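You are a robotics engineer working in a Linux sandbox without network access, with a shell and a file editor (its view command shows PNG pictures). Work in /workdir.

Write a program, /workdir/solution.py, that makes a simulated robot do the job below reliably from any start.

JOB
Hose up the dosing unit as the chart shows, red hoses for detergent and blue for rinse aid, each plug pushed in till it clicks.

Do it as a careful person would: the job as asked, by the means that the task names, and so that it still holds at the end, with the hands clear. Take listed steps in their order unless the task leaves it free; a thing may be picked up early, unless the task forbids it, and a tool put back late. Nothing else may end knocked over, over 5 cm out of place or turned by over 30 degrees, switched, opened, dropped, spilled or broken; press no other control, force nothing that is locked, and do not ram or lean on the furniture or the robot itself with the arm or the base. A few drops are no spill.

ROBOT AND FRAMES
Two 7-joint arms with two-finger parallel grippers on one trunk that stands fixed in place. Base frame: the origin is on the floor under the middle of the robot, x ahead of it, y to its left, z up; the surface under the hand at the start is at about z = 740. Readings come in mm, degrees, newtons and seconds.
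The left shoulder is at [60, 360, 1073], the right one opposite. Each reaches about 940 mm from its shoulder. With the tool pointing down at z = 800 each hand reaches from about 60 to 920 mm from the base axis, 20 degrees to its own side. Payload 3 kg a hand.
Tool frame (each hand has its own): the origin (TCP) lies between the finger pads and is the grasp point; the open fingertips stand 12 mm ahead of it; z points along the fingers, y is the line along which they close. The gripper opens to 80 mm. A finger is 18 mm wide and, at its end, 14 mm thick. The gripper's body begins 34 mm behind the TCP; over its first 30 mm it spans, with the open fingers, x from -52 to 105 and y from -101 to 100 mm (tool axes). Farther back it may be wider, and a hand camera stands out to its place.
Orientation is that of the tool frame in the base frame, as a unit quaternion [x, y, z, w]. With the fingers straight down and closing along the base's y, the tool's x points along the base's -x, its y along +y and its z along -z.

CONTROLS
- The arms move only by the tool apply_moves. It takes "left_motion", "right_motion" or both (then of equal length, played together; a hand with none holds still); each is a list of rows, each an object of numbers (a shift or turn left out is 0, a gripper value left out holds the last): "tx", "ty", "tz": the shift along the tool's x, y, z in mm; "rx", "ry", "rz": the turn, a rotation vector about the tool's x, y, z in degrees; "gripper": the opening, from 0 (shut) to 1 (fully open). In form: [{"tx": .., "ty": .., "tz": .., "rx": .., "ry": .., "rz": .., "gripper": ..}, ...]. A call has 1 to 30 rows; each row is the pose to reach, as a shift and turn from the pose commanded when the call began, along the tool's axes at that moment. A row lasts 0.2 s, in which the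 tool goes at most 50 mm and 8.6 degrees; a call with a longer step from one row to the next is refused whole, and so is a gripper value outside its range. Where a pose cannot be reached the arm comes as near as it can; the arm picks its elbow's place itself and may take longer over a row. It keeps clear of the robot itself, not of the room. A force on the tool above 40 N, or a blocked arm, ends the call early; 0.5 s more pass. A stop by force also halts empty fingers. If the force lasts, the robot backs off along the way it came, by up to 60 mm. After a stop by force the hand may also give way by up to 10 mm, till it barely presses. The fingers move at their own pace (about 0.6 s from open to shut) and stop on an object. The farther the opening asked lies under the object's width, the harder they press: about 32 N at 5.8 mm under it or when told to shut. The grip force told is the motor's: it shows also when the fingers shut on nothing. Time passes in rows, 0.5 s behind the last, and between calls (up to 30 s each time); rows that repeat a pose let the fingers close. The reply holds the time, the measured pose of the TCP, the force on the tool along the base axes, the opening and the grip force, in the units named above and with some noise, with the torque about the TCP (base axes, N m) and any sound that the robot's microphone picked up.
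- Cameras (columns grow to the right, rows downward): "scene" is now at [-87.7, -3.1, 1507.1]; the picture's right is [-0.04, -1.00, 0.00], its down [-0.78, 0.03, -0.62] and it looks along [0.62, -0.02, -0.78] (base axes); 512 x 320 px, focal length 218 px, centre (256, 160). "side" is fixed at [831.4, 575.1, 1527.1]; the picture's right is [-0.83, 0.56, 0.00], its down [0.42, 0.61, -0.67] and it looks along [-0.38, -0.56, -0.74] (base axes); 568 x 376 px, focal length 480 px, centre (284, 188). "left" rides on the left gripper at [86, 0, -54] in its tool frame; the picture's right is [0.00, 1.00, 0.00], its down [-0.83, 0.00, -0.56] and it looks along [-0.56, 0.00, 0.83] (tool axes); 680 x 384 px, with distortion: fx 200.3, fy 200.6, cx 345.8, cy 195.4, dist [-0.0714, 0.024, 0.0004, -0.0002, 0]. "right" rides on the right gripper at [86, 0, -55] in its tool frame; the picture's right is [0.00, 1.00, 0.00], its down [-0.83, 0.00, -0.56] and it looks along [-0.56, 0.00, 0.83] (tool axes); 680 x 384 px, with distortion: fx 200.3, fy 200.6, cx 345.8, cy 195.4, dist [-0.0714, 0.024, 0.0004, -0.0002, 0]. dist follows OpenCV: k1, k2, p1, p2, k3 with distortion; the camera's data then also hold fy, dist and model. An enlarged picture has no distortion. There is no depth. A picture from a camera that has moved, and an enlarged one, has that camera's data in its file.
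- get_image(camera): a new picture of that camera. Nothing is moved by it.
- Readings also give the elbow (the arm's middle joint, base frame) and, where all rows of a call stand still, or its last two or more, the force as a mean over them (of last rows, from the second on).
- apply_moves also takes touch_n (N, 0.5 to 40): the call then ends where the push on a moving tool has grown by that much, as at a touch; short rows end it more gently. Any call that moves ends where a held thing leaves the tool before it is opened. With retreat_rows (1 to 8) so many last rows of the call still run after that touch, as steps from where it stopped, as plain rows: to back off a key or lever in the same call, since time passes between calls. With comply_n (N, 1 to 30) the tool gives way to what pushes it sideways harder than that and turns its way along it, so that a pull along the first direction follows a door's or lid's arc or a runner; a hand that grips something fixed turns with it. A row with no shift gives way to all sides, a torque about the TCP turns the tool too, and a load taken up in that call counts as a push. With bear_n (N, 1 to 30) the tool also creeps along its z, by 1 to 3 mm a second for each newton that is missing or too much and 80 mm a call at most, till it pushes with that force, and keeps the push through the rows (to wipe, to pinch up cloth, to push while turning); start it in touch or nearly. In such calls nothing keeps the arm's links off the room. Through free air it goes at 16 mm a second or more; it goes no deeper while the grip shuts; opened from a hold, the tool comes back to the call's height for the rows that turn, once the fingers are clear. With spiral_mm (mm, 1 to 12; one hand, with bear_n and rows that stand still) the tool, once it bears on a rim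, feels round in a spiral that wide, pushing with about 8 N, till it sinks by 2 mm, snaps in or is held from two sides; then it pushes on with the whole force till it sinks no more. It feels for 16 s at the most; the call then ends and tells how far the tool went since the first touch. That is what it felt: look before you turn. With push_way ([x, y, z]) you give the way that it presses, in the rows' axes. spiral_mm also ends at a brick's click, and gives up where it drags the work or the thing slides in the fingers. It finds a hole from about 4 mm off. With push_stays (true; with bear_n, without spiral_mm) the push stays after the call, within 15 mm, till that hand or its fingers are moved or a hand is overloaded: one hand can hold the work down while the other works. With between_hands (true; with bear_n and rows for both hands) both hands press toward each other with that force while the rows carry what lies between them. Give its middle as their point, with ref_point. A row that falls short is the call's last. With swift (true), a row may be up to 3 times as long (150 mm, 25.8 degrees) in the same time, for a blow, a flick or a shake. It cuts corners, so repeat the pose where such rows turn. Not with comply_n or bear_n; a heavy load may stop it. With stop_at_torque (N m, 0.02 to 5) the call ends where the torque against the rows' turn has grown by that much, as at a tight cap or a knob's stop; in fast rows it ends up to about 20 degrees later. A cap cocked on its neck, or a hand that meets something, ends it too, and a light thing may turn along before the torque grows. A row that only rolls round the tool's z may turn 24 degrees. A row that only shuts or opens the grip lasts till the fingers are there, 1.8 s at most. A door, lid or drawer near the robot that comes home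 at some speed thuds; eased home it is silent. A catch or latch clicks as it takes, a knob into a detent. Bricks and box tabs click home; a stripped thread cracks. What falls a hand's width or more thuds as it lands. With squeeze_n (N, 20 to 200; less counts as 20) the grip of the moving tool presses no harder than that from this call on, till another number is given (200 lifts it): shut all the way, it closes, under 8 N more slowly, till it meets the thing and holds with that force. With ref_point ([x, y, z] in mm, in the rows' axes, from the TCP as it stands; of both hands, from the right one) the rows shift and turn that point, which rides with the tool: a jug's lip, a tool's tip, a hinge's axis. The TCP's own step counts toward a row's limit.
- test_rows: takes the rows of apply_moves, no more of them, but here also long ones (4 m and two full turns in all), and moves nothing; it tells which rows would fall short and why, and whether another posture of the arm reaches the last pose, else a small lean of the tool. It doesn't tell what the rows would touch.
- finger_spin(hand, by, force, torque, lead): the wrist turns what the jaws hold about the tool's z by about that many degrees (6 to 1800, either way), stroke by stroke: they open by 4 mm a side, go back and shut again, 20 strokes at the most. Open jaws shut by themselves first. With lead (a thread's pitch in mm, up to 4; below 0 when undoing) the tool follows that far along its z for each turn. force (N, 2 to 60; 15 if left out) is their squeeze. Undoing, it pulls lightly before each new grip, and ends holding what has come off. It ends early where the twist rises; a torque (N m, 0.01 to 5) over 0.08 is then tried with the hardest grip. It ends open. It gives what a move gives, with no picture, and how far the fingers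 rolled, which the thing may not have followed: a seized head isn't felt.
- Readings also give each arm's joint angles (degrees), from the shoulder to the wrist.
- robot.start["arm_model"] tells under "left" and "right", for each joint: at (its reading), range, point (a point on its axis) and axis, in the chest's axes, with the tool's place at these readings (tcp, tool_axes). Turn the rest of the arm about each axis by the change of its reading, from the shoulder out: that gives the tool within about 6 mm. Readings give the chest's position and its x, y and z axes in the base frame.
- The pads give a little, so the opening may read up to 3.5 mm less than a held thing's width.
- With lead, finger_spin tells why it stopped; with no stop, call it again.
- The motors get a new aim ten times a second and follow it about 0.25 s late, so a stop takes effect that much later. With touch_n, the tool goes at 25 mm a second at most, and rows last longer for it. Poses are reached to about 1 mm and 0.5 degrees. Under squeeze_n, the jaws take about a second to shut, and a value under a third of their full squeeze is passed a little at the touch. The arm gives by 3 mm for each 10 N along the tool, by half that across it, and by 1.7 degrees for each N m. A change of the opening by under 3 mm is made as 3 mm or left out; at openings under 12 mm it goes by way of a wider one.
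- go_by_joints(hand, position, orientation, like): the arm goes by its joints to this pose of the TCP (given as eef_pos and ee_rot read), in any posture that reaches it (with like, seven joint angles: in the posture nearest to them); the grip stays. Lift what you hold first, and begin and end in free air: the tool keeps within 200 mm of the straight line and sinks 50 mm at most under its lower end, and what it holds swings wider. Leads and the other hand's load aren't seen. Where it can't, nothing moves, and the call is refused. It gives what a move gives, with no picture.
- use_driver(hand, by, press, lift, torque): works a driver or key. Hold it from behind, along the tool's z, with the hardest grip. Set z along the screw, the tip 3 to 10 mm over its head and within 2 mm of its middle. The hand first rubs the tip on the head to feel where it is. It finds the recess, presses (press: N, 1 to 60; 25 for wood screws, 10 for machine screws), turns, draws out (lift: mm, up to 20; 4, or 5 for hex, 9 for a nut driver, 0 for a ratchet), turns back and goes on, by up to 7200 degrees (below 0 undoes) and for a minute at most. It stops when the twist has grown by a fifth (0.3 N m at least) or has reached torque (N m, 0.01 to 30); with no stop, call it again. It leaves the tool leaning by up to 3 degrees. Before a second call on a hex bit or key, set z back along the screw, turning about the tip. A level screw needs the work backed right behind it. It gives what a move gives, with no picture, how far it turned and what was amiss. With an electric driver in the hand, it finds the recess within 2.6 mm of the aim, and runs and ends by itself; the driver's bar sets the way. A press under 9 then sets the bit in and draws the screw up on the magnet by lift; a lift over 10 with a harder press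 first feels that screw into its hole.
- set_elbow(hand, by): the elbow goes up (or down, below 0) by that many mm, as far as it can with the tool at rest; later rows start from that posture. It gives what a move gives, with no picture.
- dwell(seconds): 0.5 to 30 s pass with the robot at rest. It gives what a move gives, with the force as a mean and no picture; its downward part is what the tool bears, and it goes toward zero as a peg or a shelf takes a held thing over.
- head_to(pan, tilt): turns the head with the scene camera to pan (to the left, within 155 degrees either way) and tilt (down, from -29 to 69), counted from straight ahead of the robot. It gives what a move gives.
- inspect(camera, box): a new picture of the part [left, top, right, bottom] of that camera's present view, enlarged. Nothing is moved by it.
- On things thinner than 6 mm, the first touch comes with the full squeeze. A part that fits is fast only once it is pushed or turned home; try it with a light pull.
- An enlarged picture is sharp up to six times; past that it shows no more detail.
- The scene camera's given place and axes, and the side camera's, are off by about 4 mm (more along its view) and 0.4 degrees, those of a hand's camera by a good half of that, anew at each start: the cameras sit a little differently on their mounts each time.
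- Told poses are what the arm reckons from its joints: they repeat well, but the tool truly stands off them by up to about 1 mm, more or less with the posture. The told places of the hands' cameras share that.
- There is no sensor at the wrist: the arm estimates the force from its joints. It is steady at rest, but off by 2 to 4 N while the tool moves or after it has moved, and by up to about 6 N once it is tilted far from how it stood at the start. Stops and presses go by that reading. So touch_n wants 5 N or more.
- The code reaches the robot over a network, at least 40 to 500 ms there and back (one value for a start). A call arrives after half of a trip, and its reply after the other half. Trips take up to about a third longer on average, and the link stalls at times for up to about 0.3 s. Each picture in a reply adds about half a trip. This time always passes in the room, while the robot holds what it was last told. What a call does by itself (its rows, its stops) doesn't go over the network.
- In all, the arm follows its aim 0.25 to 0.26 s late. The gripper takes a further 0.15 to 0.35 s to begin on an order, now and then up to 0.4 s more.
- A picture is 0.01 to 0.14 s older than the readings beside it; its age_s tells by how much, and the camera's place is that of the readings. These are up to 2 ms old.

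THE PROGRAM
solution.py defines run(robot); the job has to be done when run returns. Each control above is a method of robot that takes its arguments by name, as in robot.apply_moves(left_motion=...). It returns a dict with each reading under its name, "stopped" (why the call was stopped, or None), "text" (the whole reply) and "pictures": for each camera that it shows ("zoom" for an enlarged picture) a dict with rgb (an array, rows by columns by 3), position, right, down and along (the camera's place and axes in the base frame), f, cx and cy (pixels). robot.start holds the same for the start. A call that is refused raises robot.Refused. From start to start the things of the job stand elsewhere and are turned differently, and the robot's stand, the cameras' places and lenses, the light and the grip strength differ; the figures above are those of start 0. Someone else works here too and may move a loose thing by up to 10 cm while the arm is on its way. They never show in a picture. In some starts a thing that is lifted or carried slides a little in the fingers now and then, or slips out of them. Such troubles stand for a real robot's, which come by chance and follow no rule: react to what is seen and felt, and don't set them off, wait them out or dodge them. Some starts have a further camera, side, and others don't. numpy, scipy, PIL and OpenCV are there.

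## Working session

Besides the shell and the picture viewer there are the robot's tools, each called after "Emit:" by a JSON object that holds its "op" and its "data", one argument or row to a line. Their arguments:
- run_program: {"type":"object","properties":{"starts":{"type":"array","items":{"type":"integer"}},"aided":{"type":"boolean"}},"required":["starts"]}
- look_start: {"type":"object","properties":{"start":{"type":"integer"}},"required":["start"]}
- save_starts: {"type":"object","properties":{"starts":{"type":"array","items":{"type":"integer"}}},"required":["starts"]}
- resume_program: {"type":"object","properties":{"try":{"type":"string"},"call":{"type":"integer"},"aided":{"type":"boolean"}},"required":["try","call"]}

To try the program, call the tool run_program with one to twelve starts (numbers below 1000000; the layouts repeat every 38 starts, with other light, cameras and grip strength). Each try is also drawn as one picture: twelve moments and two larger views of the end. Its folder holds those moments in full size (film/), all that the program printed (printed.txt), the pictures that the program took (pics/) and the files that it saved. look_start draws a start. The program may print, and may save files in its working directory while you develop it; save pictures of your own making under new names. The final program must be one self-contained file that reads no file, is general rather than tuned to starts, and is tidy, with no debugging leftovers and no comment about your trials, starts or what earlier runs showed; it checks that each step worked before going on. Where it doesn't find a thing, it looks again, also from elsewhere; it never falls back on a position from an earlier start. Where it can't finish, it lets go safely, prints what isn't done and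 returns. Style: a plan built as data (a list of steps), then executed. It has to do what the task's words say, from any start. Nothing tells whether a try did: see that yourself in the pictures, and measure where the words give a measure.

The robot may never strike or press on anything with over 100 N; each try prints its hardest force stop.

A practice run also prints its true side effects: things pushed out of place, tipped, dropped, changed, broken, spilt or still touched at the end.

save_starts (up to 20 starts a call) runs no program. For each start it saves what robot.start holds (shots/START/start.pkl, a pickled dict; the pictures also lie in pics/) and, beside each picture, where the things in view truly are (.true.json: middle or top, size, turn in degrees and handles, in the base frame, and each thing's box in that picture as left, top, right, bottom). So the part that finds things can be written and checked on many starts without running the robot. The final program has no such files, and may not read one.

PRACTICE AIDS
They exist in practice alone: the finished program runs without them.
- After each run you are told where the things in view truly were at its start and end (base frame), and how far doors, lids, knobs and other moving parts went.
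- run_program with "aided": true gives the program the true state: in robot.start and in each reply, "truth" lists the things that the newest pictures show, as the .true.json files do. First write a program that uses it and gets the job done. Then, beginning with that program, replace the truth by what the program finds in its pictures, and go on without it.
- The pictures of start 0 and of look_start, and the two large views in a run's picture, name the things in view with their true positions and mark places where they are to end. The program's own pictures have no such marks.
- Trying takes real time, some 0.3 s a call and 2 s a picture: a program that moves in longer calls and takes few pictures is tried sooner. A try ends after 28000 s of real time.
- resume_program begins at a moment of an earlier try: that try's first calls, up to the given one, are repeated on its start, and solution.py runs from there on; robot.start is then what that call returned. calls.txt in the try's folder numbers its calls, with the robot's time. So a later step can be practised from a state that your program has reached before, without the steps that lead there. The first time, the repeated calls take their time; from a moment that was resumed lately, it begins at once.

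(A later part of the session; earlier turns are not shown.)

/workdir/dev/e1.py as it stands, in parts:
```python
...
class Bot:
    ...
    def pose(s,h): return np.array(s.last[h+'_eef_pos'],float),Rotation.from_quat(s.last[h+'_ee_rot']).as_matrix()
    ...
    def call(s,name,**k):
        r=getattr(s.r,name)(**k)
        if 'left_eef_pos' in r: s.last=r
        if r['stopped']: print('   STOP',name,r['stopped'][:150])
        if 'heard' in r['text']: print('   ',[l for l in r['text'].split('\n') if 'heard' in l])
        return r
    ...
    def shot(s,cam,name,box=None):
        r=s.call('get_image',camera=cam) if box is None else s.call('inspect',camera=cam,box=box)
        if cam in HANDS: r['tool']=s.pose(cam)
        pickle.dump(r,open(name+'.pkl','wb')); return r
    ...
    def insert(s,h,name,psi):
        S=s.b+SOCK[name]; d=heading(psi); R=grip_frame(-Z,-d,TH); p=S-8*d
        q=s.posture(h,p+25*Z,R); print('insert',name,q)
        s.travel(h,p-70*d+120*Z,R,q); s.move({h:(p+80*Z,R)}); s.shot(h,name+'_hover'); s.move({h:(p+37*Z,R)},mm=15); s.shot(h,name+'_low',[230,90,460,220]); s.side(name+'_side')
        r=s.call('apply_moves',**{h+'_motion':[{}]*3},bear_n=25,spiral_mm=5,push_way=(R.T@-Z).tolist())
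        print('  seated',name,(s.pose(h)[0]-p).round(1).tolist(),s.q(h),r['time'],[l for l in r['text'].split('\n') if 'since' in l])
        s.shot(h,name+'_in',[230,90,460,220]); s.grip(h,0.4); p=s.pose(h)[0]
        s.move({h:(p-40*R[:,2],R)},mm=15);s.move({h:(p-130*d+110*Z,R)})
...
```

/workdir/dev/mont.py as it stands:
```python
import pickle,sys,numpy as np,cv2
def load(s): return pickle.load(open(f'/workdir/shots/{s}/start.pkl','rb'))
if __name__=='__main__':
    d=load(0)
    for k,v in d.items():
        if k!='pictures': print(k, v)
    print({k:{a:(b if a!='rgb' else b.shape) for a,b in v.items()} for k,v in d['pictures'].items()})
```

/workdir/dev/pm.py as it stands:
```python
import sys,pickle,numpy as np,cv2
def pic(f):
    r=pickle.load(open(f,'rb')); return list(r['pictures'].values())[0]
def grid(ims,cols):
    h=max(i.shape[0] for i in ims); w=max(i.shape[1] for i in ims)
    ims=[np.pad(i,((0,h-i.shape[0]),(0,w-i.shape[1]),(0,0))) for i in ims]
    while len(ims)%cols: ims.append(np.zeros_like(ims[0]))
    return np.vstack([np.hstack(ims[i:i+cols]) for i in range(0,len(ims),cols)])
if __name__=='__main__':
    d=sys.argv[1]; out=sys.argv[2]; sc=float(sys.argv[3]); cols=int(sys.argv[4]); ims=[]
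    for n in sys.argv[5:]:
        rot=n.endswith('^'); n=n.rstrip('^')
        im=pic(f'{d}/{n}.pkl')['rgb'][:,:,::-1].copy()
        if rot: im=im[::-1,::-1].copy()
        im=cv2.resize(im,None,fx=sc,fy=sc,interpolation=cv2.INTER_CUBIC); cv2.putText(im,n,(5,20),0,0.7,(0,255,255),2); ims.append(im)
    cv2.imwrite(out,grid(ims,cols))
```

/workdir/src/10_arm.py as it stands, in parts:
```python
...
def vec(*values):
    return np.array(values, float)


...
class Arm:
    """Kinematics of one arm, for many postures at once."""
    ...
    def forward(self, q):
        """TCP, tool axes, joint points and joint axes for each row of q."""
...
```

View /workdir/view/a.png

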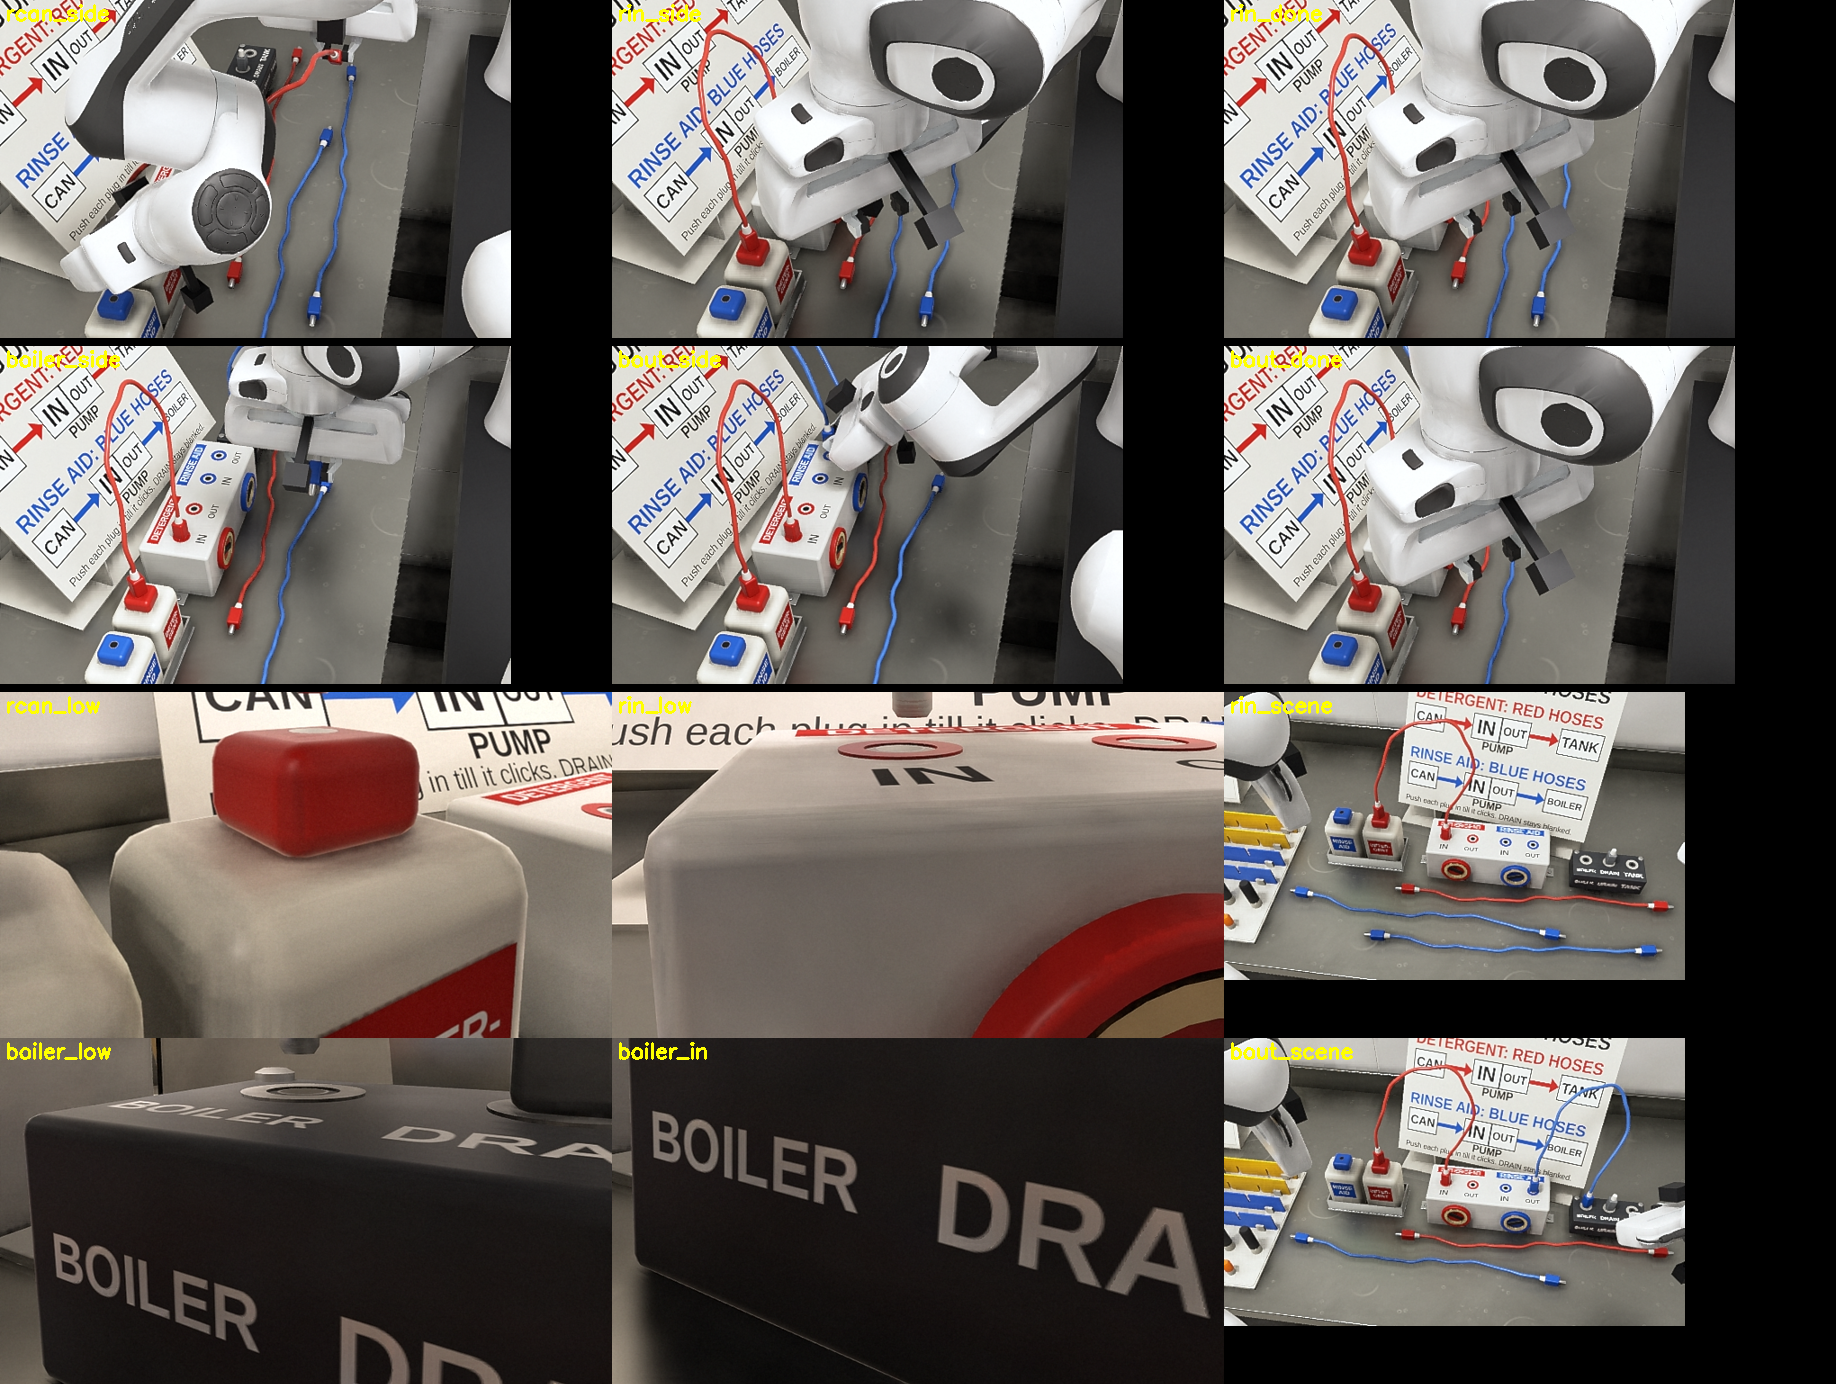

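View /workdir/runs/009_start9/film.png

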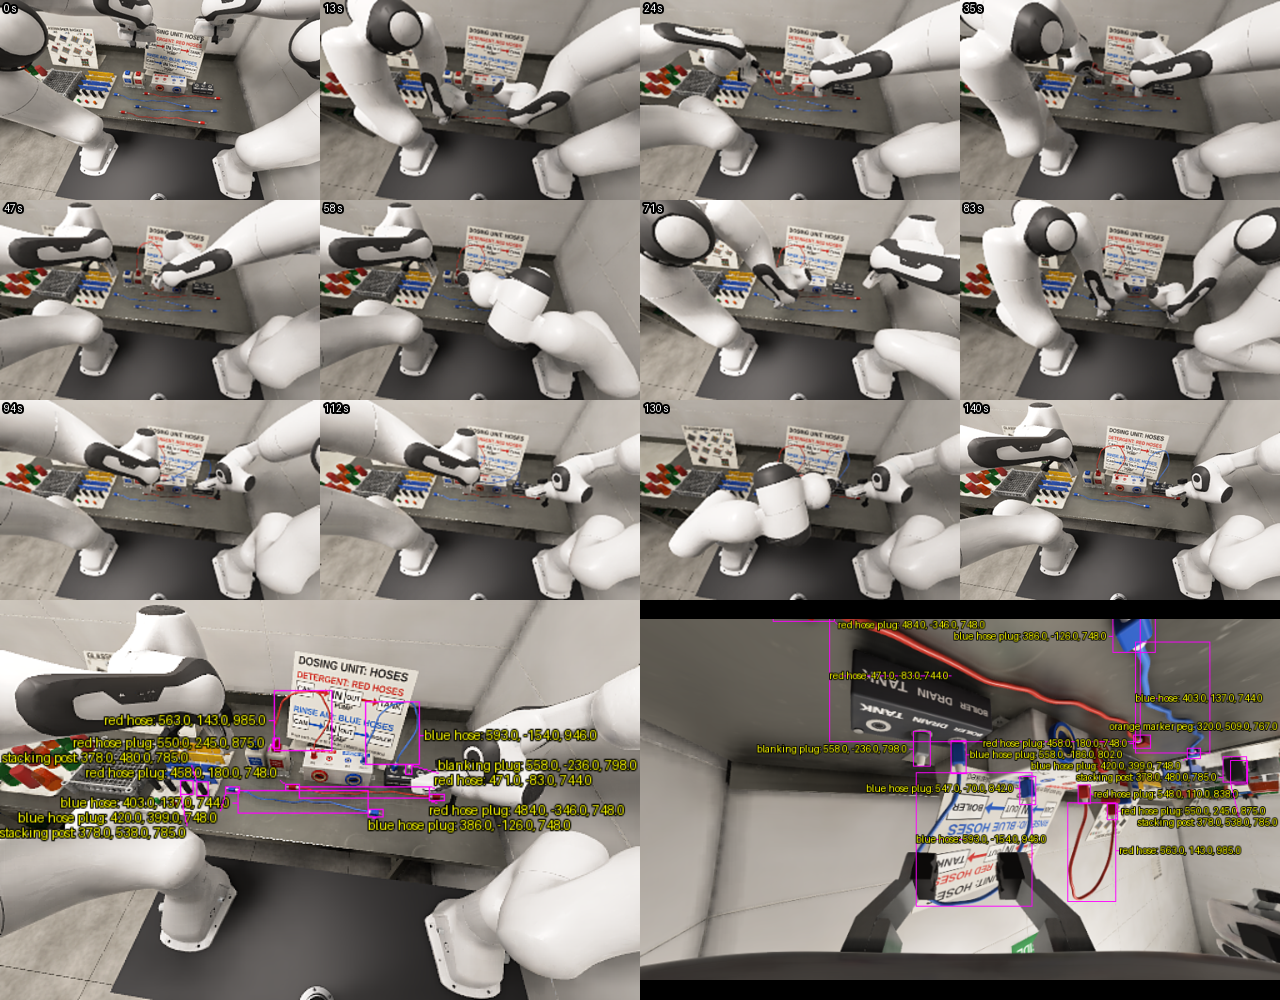

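```bash
cd /workdir; sed -n 60,91p runs/009_start9/calls.txt | cut -c1-150; ls runs/009_start9/film; python3 - <<'E'
import sys; sys.path.insert(0,'dev')
exec(open('src/10_arm.py').read())
from mont import load
np.set_printoptions(precision=0,suppress=True)
a=Arm(load(9),'right')
for q in ([64,-16,-52,157,162,12,-184],[56,-18,-44,160,152,15,-172],[44,-29,-38,168,124,22,-148]):
    t,R,P,W=a.forward(vec(*q)); print(t,P[0,3],P[0,5],P[0,6],W[0,5]*100)
E
```

```text
60 92.2 s go_by_joints
61 94.1 s go_by_joints
62 95.3 s apply_moves
63 95.3 s get_image
64 96.5 s apply_moves
65 96.6 s inspect
66 96.7 s inspect
67 106.0 s apply_moves
68 106.0 s inspect
69 107.4 s apply_moves
70 108.6 s apply_moves
71 110.2 s apply_moves
72 112.2 s go_by_joints
73 113.8 s go_by_joints
74 115.5 s go_by_joints
75 117.2 s go_by_joints
76 118.9 s go_by_joints
77 120.0 s apply_moves
78 120.1 s get_image
79 121.3 s apply_moves
80 121.3 s inspect
81 121.5 s inspect
82 129.7 s apply_moves
83 129.8 s inspect
84 131.2 s apply_moves
85 132.4 s apply_moves
86 133.9 s apply_moves
87 136.2 s go_by_joints
88 138.2 s go_by_joints
89 140.1 s go_by_joints
90 140.1 s inspect
91 140.2 s inspect
00_0s.png
01_13s.png
02_24s.png
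03_35s.png
04_47s.png
05_58s.png
06_71s.png
07_83s.png
08_94s.png
09_112s.png
10_130s.png
11_140s.png
[[ 435. -250.  915.]] [ 101. -423. 1391.] [ 359. -301. 1120.] [ 372. -287.  983.] [ 47. -88.  -4.]
[[ 431. -253.  922.]] [  84. -426. 1392.] [ 342. -304. 1122.] [ 367. -295.  986.] [ 60. -80.   6.]
[[ 418. -264.  952.]] [  26. -463. 1381.] [ 299. -337. 1128.] [ 356. -324. 1003.] [ 78. -56.  29.]
```

```bash
cd /workdir; cat src/10_arm.py dev/e1.py > solution.py; cat >> solution.py <<'E'
def run(robot):
    b=Bot.__new__(Bot); b.r=robot; h='right'
    def say(n,r): print(n,r[h+'_eef_pos'],r[h+'_force'],r.get(h+'_mean force'),r[h+'_ft_torque'],r['time'])
    r=b.call('dwell',seconds=0.5); say('free',r); p0,R=b.pose(h); way=(R.T@-Z).tolist()
    r=b.call('apply_moves',right_motion=[{}]*3,bear_n=25,spiral_mm=5,push_way=way); say('spiral',r); print(r['text'])
    r=b.call('dwell',seconds=0.5); say('after',r)
    for i in range(12):
        d=R.T@-Z*(i*0+1.5)
        r=b.call('apply_moves',right_motion=[dict(tx=d[0],ty=d[1],tz=d[2])]*3); say('push',r)
        if 'snap' in r['text'] or r['stopped']: break
    r=b.call('dwell',seconds=0.5); say('after',r)
    b.shot(h,'in',[230,180,460,310]); b.shot(h,'w')
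E
```

```text
(no output)
```

Emit:
{"op": "resume_program", "data": {
  "try": "009_start9",
  "call": 64,
  "aided": true
}}

```text
start 9: the program ran to its end; ended at 117 s after 16 calls; force stops 1, the hardest at 45 N; side effects: du hose a is still touched; du hose b is still touched; du bung is still touched; picture: runs/010_start9/film.png
truly, at the start (base frame, mm): red hose middle [279.0, 40.0, 744.0]; red hose plug middle [283.0, 304.0, 748.0], turned -63.0 degrees; red hose plug middle [276.0, -223.0, 748.0], turned -80.0 degrees; blue hose middle [349.0, -46.0, 744.0]; blue hose plug middle [338.0, 218.0, 748.0], turned -87.0 degrees; blue hose plug middle [374.0, -310.0, 748.0], turned -79.0 degrees; red hose middle [471.0, -83.0, 744.0]; red hose plug middle [458.0, 180.0, 748.0], turned -59.0 degrees; red hose plug middle [484.0, -346.0, 748.0], turned -76.0 degrees; blue hose middle [403.0, 137.0, 744.0]; blue hose plug middle [420.0, 399.0, 748.0], turned -1.0 degrees; blue hose plug middle [386.0, -126.0, 748.0], turned 16.0 degrees; blanking plug middle [558.0, -235.0, 798.0], turned 90.0 degrees; hose chart middle [718.0, 12.0, 903.0], turned -100.0 degrees; stacking post middle [378.0, 480.0, 785.0], turned 90.0 degrees
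truly, at the end (base frame, mm): red hose middle [563.0, 143.0, 985.0]; red hose plug middle [550.0, 245.0, 875.0], turned 144.0 degrees; red hose plug middle [548.0, 110.0, 838.0], turned -10.0 degrees; blue hose middle [444.0, -87.0, 959.0]; blue hose plug middle [357.0, 112.0, 971.0], turned 90.0 degrees; blue hose plug middle [557.0, -186.0, 798.0], turned 29.0 degrees; red hose middle [471.0, -83.0, 744.0]; red hose plug middle [458.0, 180.0, 748.0], turned -59.0 degrees; red hose plug middle [484.0, -346.0, 748.0], turned -76.0 degrees; blue hose middle [403.0, 137.0, 744.0]; blue hose plug middle [420.0, 399.0, 748.0], turned -1.0 degrees; blue hose plug middle [386.0, -126.0, 748.0], turned 16.0 degrees; blanking plug middle [558.0, -235.0, 798.0], turned 90.0 degrees; hose chart middle [718.0, 12.0, 903.0], turned -100.0 degrees; stacking post middle [378.0, 480.0, 785.0], turned 90.0 degrees
now the measured one
    ['heard: snap']
spiral [550.2, -190.2, 801.7] [-1.6, 2.9, -4.1] [-2.39, 0.51, 9.27] [-0.03, -0.18, 0.02] 102.9
time: 102.9
left_eef_pos: [357.7, 114.6, 979.5]
left_ee_rot: [0.707, 0.707, 0.0, 0.003]
left_force: [1.5, 1.0, 1.6]
left_mean force: [0.9, 0.63, 1.24]
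left_ft_torque: [-0.19, 0.31, 0.06]
left_finger_gap: 16.7
left_gripper_force: 40.9
left_joint angles: [28.7, -21.0, 11.3, 155.4, 5.6, 45.1, -54.6]
left_elbow: [19.0, 364.0, 1397.1]
right_eef_pos: [550.2, -190.2, 801.7]
right_ee_rot: [-0.237, 0.882, 0.082, 0.398]
right_force: [-1.6, 2.9, -4.1]
right_mean force: [-2.39, 0.51, 9.27]
right_ft_torque: [-0.03, -0.18, 0.02]
right_finger_gap: 16.7
right_gripper_force: 40.7
right_joint angles: [71.1, 34.3, -46.2, 137.2, 156.0, 34.4, -142.8]
right_elbow: [189.1, -166.0, 1302.0]
right joints allow a turn about the tool's z of: [290.0, -130.0]
the right tool went since the first touch: [-0.9, 0.7, -8.8]
chest position: [0.1, 0.1, 1072.8]
chest axes: [[1.0, 0.0, -0.0001], [0.0, 1.0, 0.0], [0.0001, 0.0, 1.0]]
head pan, tilt: [7.6, 56.0]
heard: snap
stopped in row 3 (right hand): it sank and bears again, or is held from two sides; the commanded pose is now the measured one
after [550.2, -190.2, 801.7] [-1.7, 2.6, -3.9] [-1.72, 2.23, -3.68] [-0.19, -0.22, -0.15] 103.9
push [550.2, -190.2, 801.7] [-1.8, 2.4, 1.4] [-1.99, 1.88, 1.31] [-0.24, -0.22, -0.13] 105.1
push [550.2, -190.2, 801.7] [-1.9, 1.7, 4.7] [-1.99, 1.78, 4.66] [-0.03, -0.18, 0.01] 106.3
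push [550.1, -190.3, 801.6] [-2.4, 1.6, 10.7] [-2.58, 1.45, 10.63] [-0.1, -0.25, -0.07] 107.5
push [550.1, -190.3, 801.6] [-2.9, 1.4, 13.4] [-2.85, 1.34, 13.6] [-0.04, -0.22, 0.01] 108.6
push [550.1, -190.3, 801.4] [-3.4, 1.1, 19.3] [-3.36, 1.12, 19.42] [-0.02, -0.27, 0.02] 109.8
push [550.1, -190.3, 801.3] [-5.9, 1.2, 22.7] [-6.11, 1.06, 22.96] [0.0, -0.2, 0.0] 111.0
push [550.1, -190.3, 801.3] [-7.4, 3.0, 30.0] [-5.95, 2.73, 28.21] [-0.19, -0.14, -0.12] 112.1
push [550.1, -190.3, 801.2] [-7.3, 2.5, 32.5] [-7.2, 2.58, 32.61] [-0.11, -0.07, -0.02] 113.3
push [550.1, -190.3, 801.2] [-7.3, 2.5, 35.6] [-7.33, 2.48, 35.65] [-0.14, -0.09, -0.1] 114.5
   STOP apply_moves stopped in row 3 (right hand): the force on the tool passed its limit at 45 N (the readings are from after the stop); the commanded pose is now the me
push [550.2, -190.3, 801.2] [-4.0, 2.1, 2.4] [-8.02, 2.18, 41.86] [-0.05, -0.06, 0.07] 115.5
after [550.1, -190.3, 801.2] [-4.3, 1.9, 2.6] [-4.28, 1.81, 2.68] [-0.05, -0.1, 0.04] 116.5
```

```bash
cd /workdir; python3 - <<'E'
import sys; sys.path.insert(0,'dev')
from pm import *
ims=[]
for n in ('rcan','rin','boiler','bout'):
    im=pic(f'runs/009_start9/{n}_hover.pkl')['rgb'][60:330,220:470,::-1][::-1,::-1]
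    ims.append(cv2.resize(im,None,fx=1.9,fy=1.9,interpolation=cv2.INTER_CUBIC))
a=grid(ims,4)
b=np.hstack([pic('runs/010_start9/in.pkl')['rgb'][::-1,::-1,::-1],pic('runs/010_start9/w.pkl')['rgb'][::-1,::-1,::-1][:384].repeat(1,0)[np.minimum(np.arange(pic('runs/010_start9/in.pkl')['rgb'].shape[0]),383)]])
cv2.imwrite('view/a.png',np.vstack([a,np.pad(b,((0,0),(0,a.shape[1]-b.shape[1]),(0,0)))]))
E
```

```text
(no output)
```

View /workdir/view/a.png

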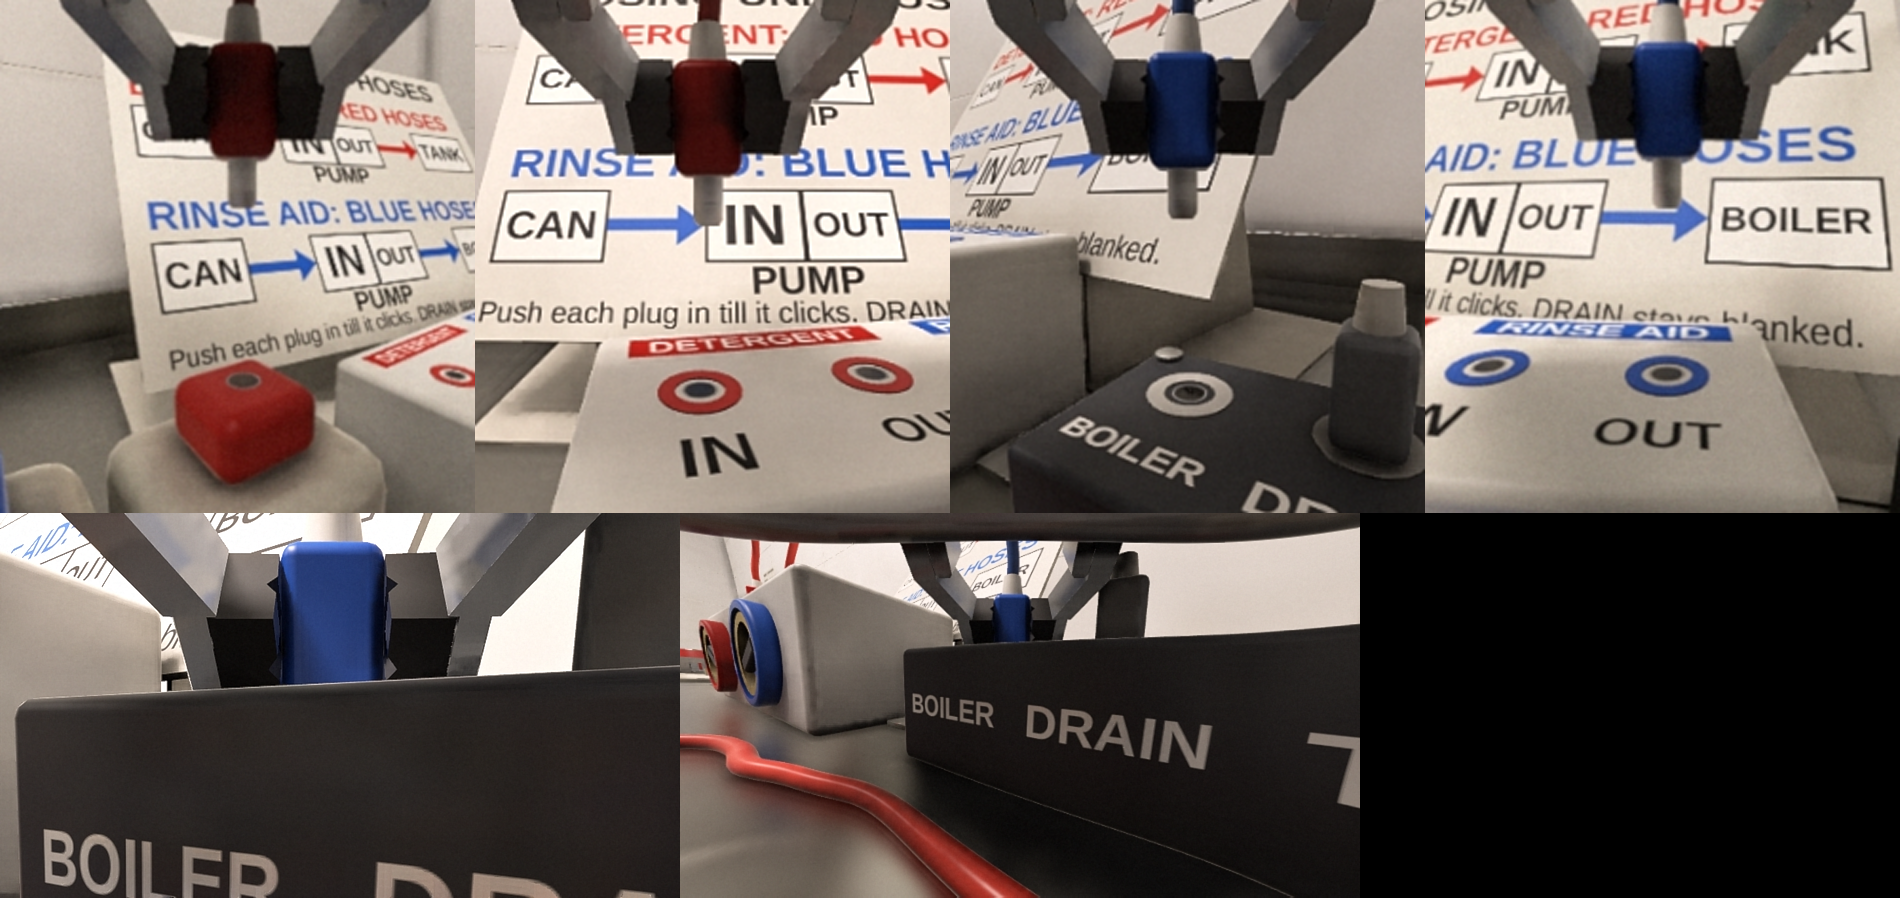

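```bash
cd /workdir; cat > src/20_see.py <<'E'
class View:
    """An enlarged hand-camera picture with its camera."""

    def __init__(self, picture):
        self.rgb = picture["rgb"].astype(np.float32)
        self.place = np.array(picture["position"], float)
        self.axes = np.array([picture["right"], picture["down"], picture["along"]], float)
        self.focal, self.centre = picture["f"], vec(picture["cx"], picture["cy"])
        grey = self.rgb.reshape(-1, 3)
        grey = grey[(np.ptp(grey, axis=1) < 0.3 * grey.max(1)) & (grey.max(1) < 240) & (grey.max(1) > 40)]
        if len(grey) > 1000:
            self.rgb /= np.median(grey / grey.mean(1, keepdims=True), axis=0)

    def pixel(self, points):
        local = (points - self.place) @ self.axes.T
        return local[..., :2] / np.maximum(local[..., 2:], 1) * self.focal + self.centre

    def sample(self, points):
        """Colours seen at a grid of points, and where the grid lies in the picture."""
        uv = self.pixel(points).astype(np.float32)
        inside = ((uv >= 0) & (uv <= vec(*self.rgb.shape[1::-1]) - 1)).all(-1)
        return cv2.remap(self.rgb, uv, None, cv2.INTER_LINEAR, borderMode=cv2.BORDER_REPLICATE), inside


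def tint(rgb, colour):
    """How red or blue each pixel is, from 0 to 1."""
    r, g, b = np.moveaxis(rgb, -1, 0)
    excess = r - np.maximum(g, b) if colour == "red" else b - np.maximum(r, (r + g) / 2)
    return np.clip((excess / (rgb.max(-1) + 20) - 0.15) / 0.25, 0, 1)


def plane(low, high, z, step):
    x, y = np.meshgrid(np.arange(low[0], high[0], step), np.arange(low[1], high[1], step), indexing="ij")
    return np.stack([x, y, np.full_like(x, z)], -1)


E
cat > dev/v1.py <<'E'
import sys,pickle; sys.path.insert(0,'/workdir/dev')
exec(open('/workdir/src/10_arm.py').read()); exec(open('/workdir/src/20_see.py').read())
from pm import grid
SOCK=dict(boiler=(0,50,785),tank=(0,-50,785),bout=(-10,165,826),bin=(-10,220,826),rout=(-10,288,826),rin=(-10,343,826),rcan=(-8,480,863),bcan=(-8,558,863))
ims=[]
for s in range(0,12,2):
    d=pickle.load(open(f'runs/006_start{s}/data.pkl','rb')); b=vec(*d['blank'][:2],0)
    for n,o in SOCK.items():
        v=View(d['leftA' if o[1]>250 else 'rightA']); p=b+o
        im,_=v.sample(plane(p-20,p+20,p[2],0.25)); im=np.clip(im[::-1,::-1,::-1],0,255).astype(np.uint8).copy(); im[80,::4]=im[::4,80]=(0,255,0); ims.append(im)
cv2.imwrite('view/a.png',grid(ims,8))
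E
python3 dev/v1.py
```

```text
(no output)
```

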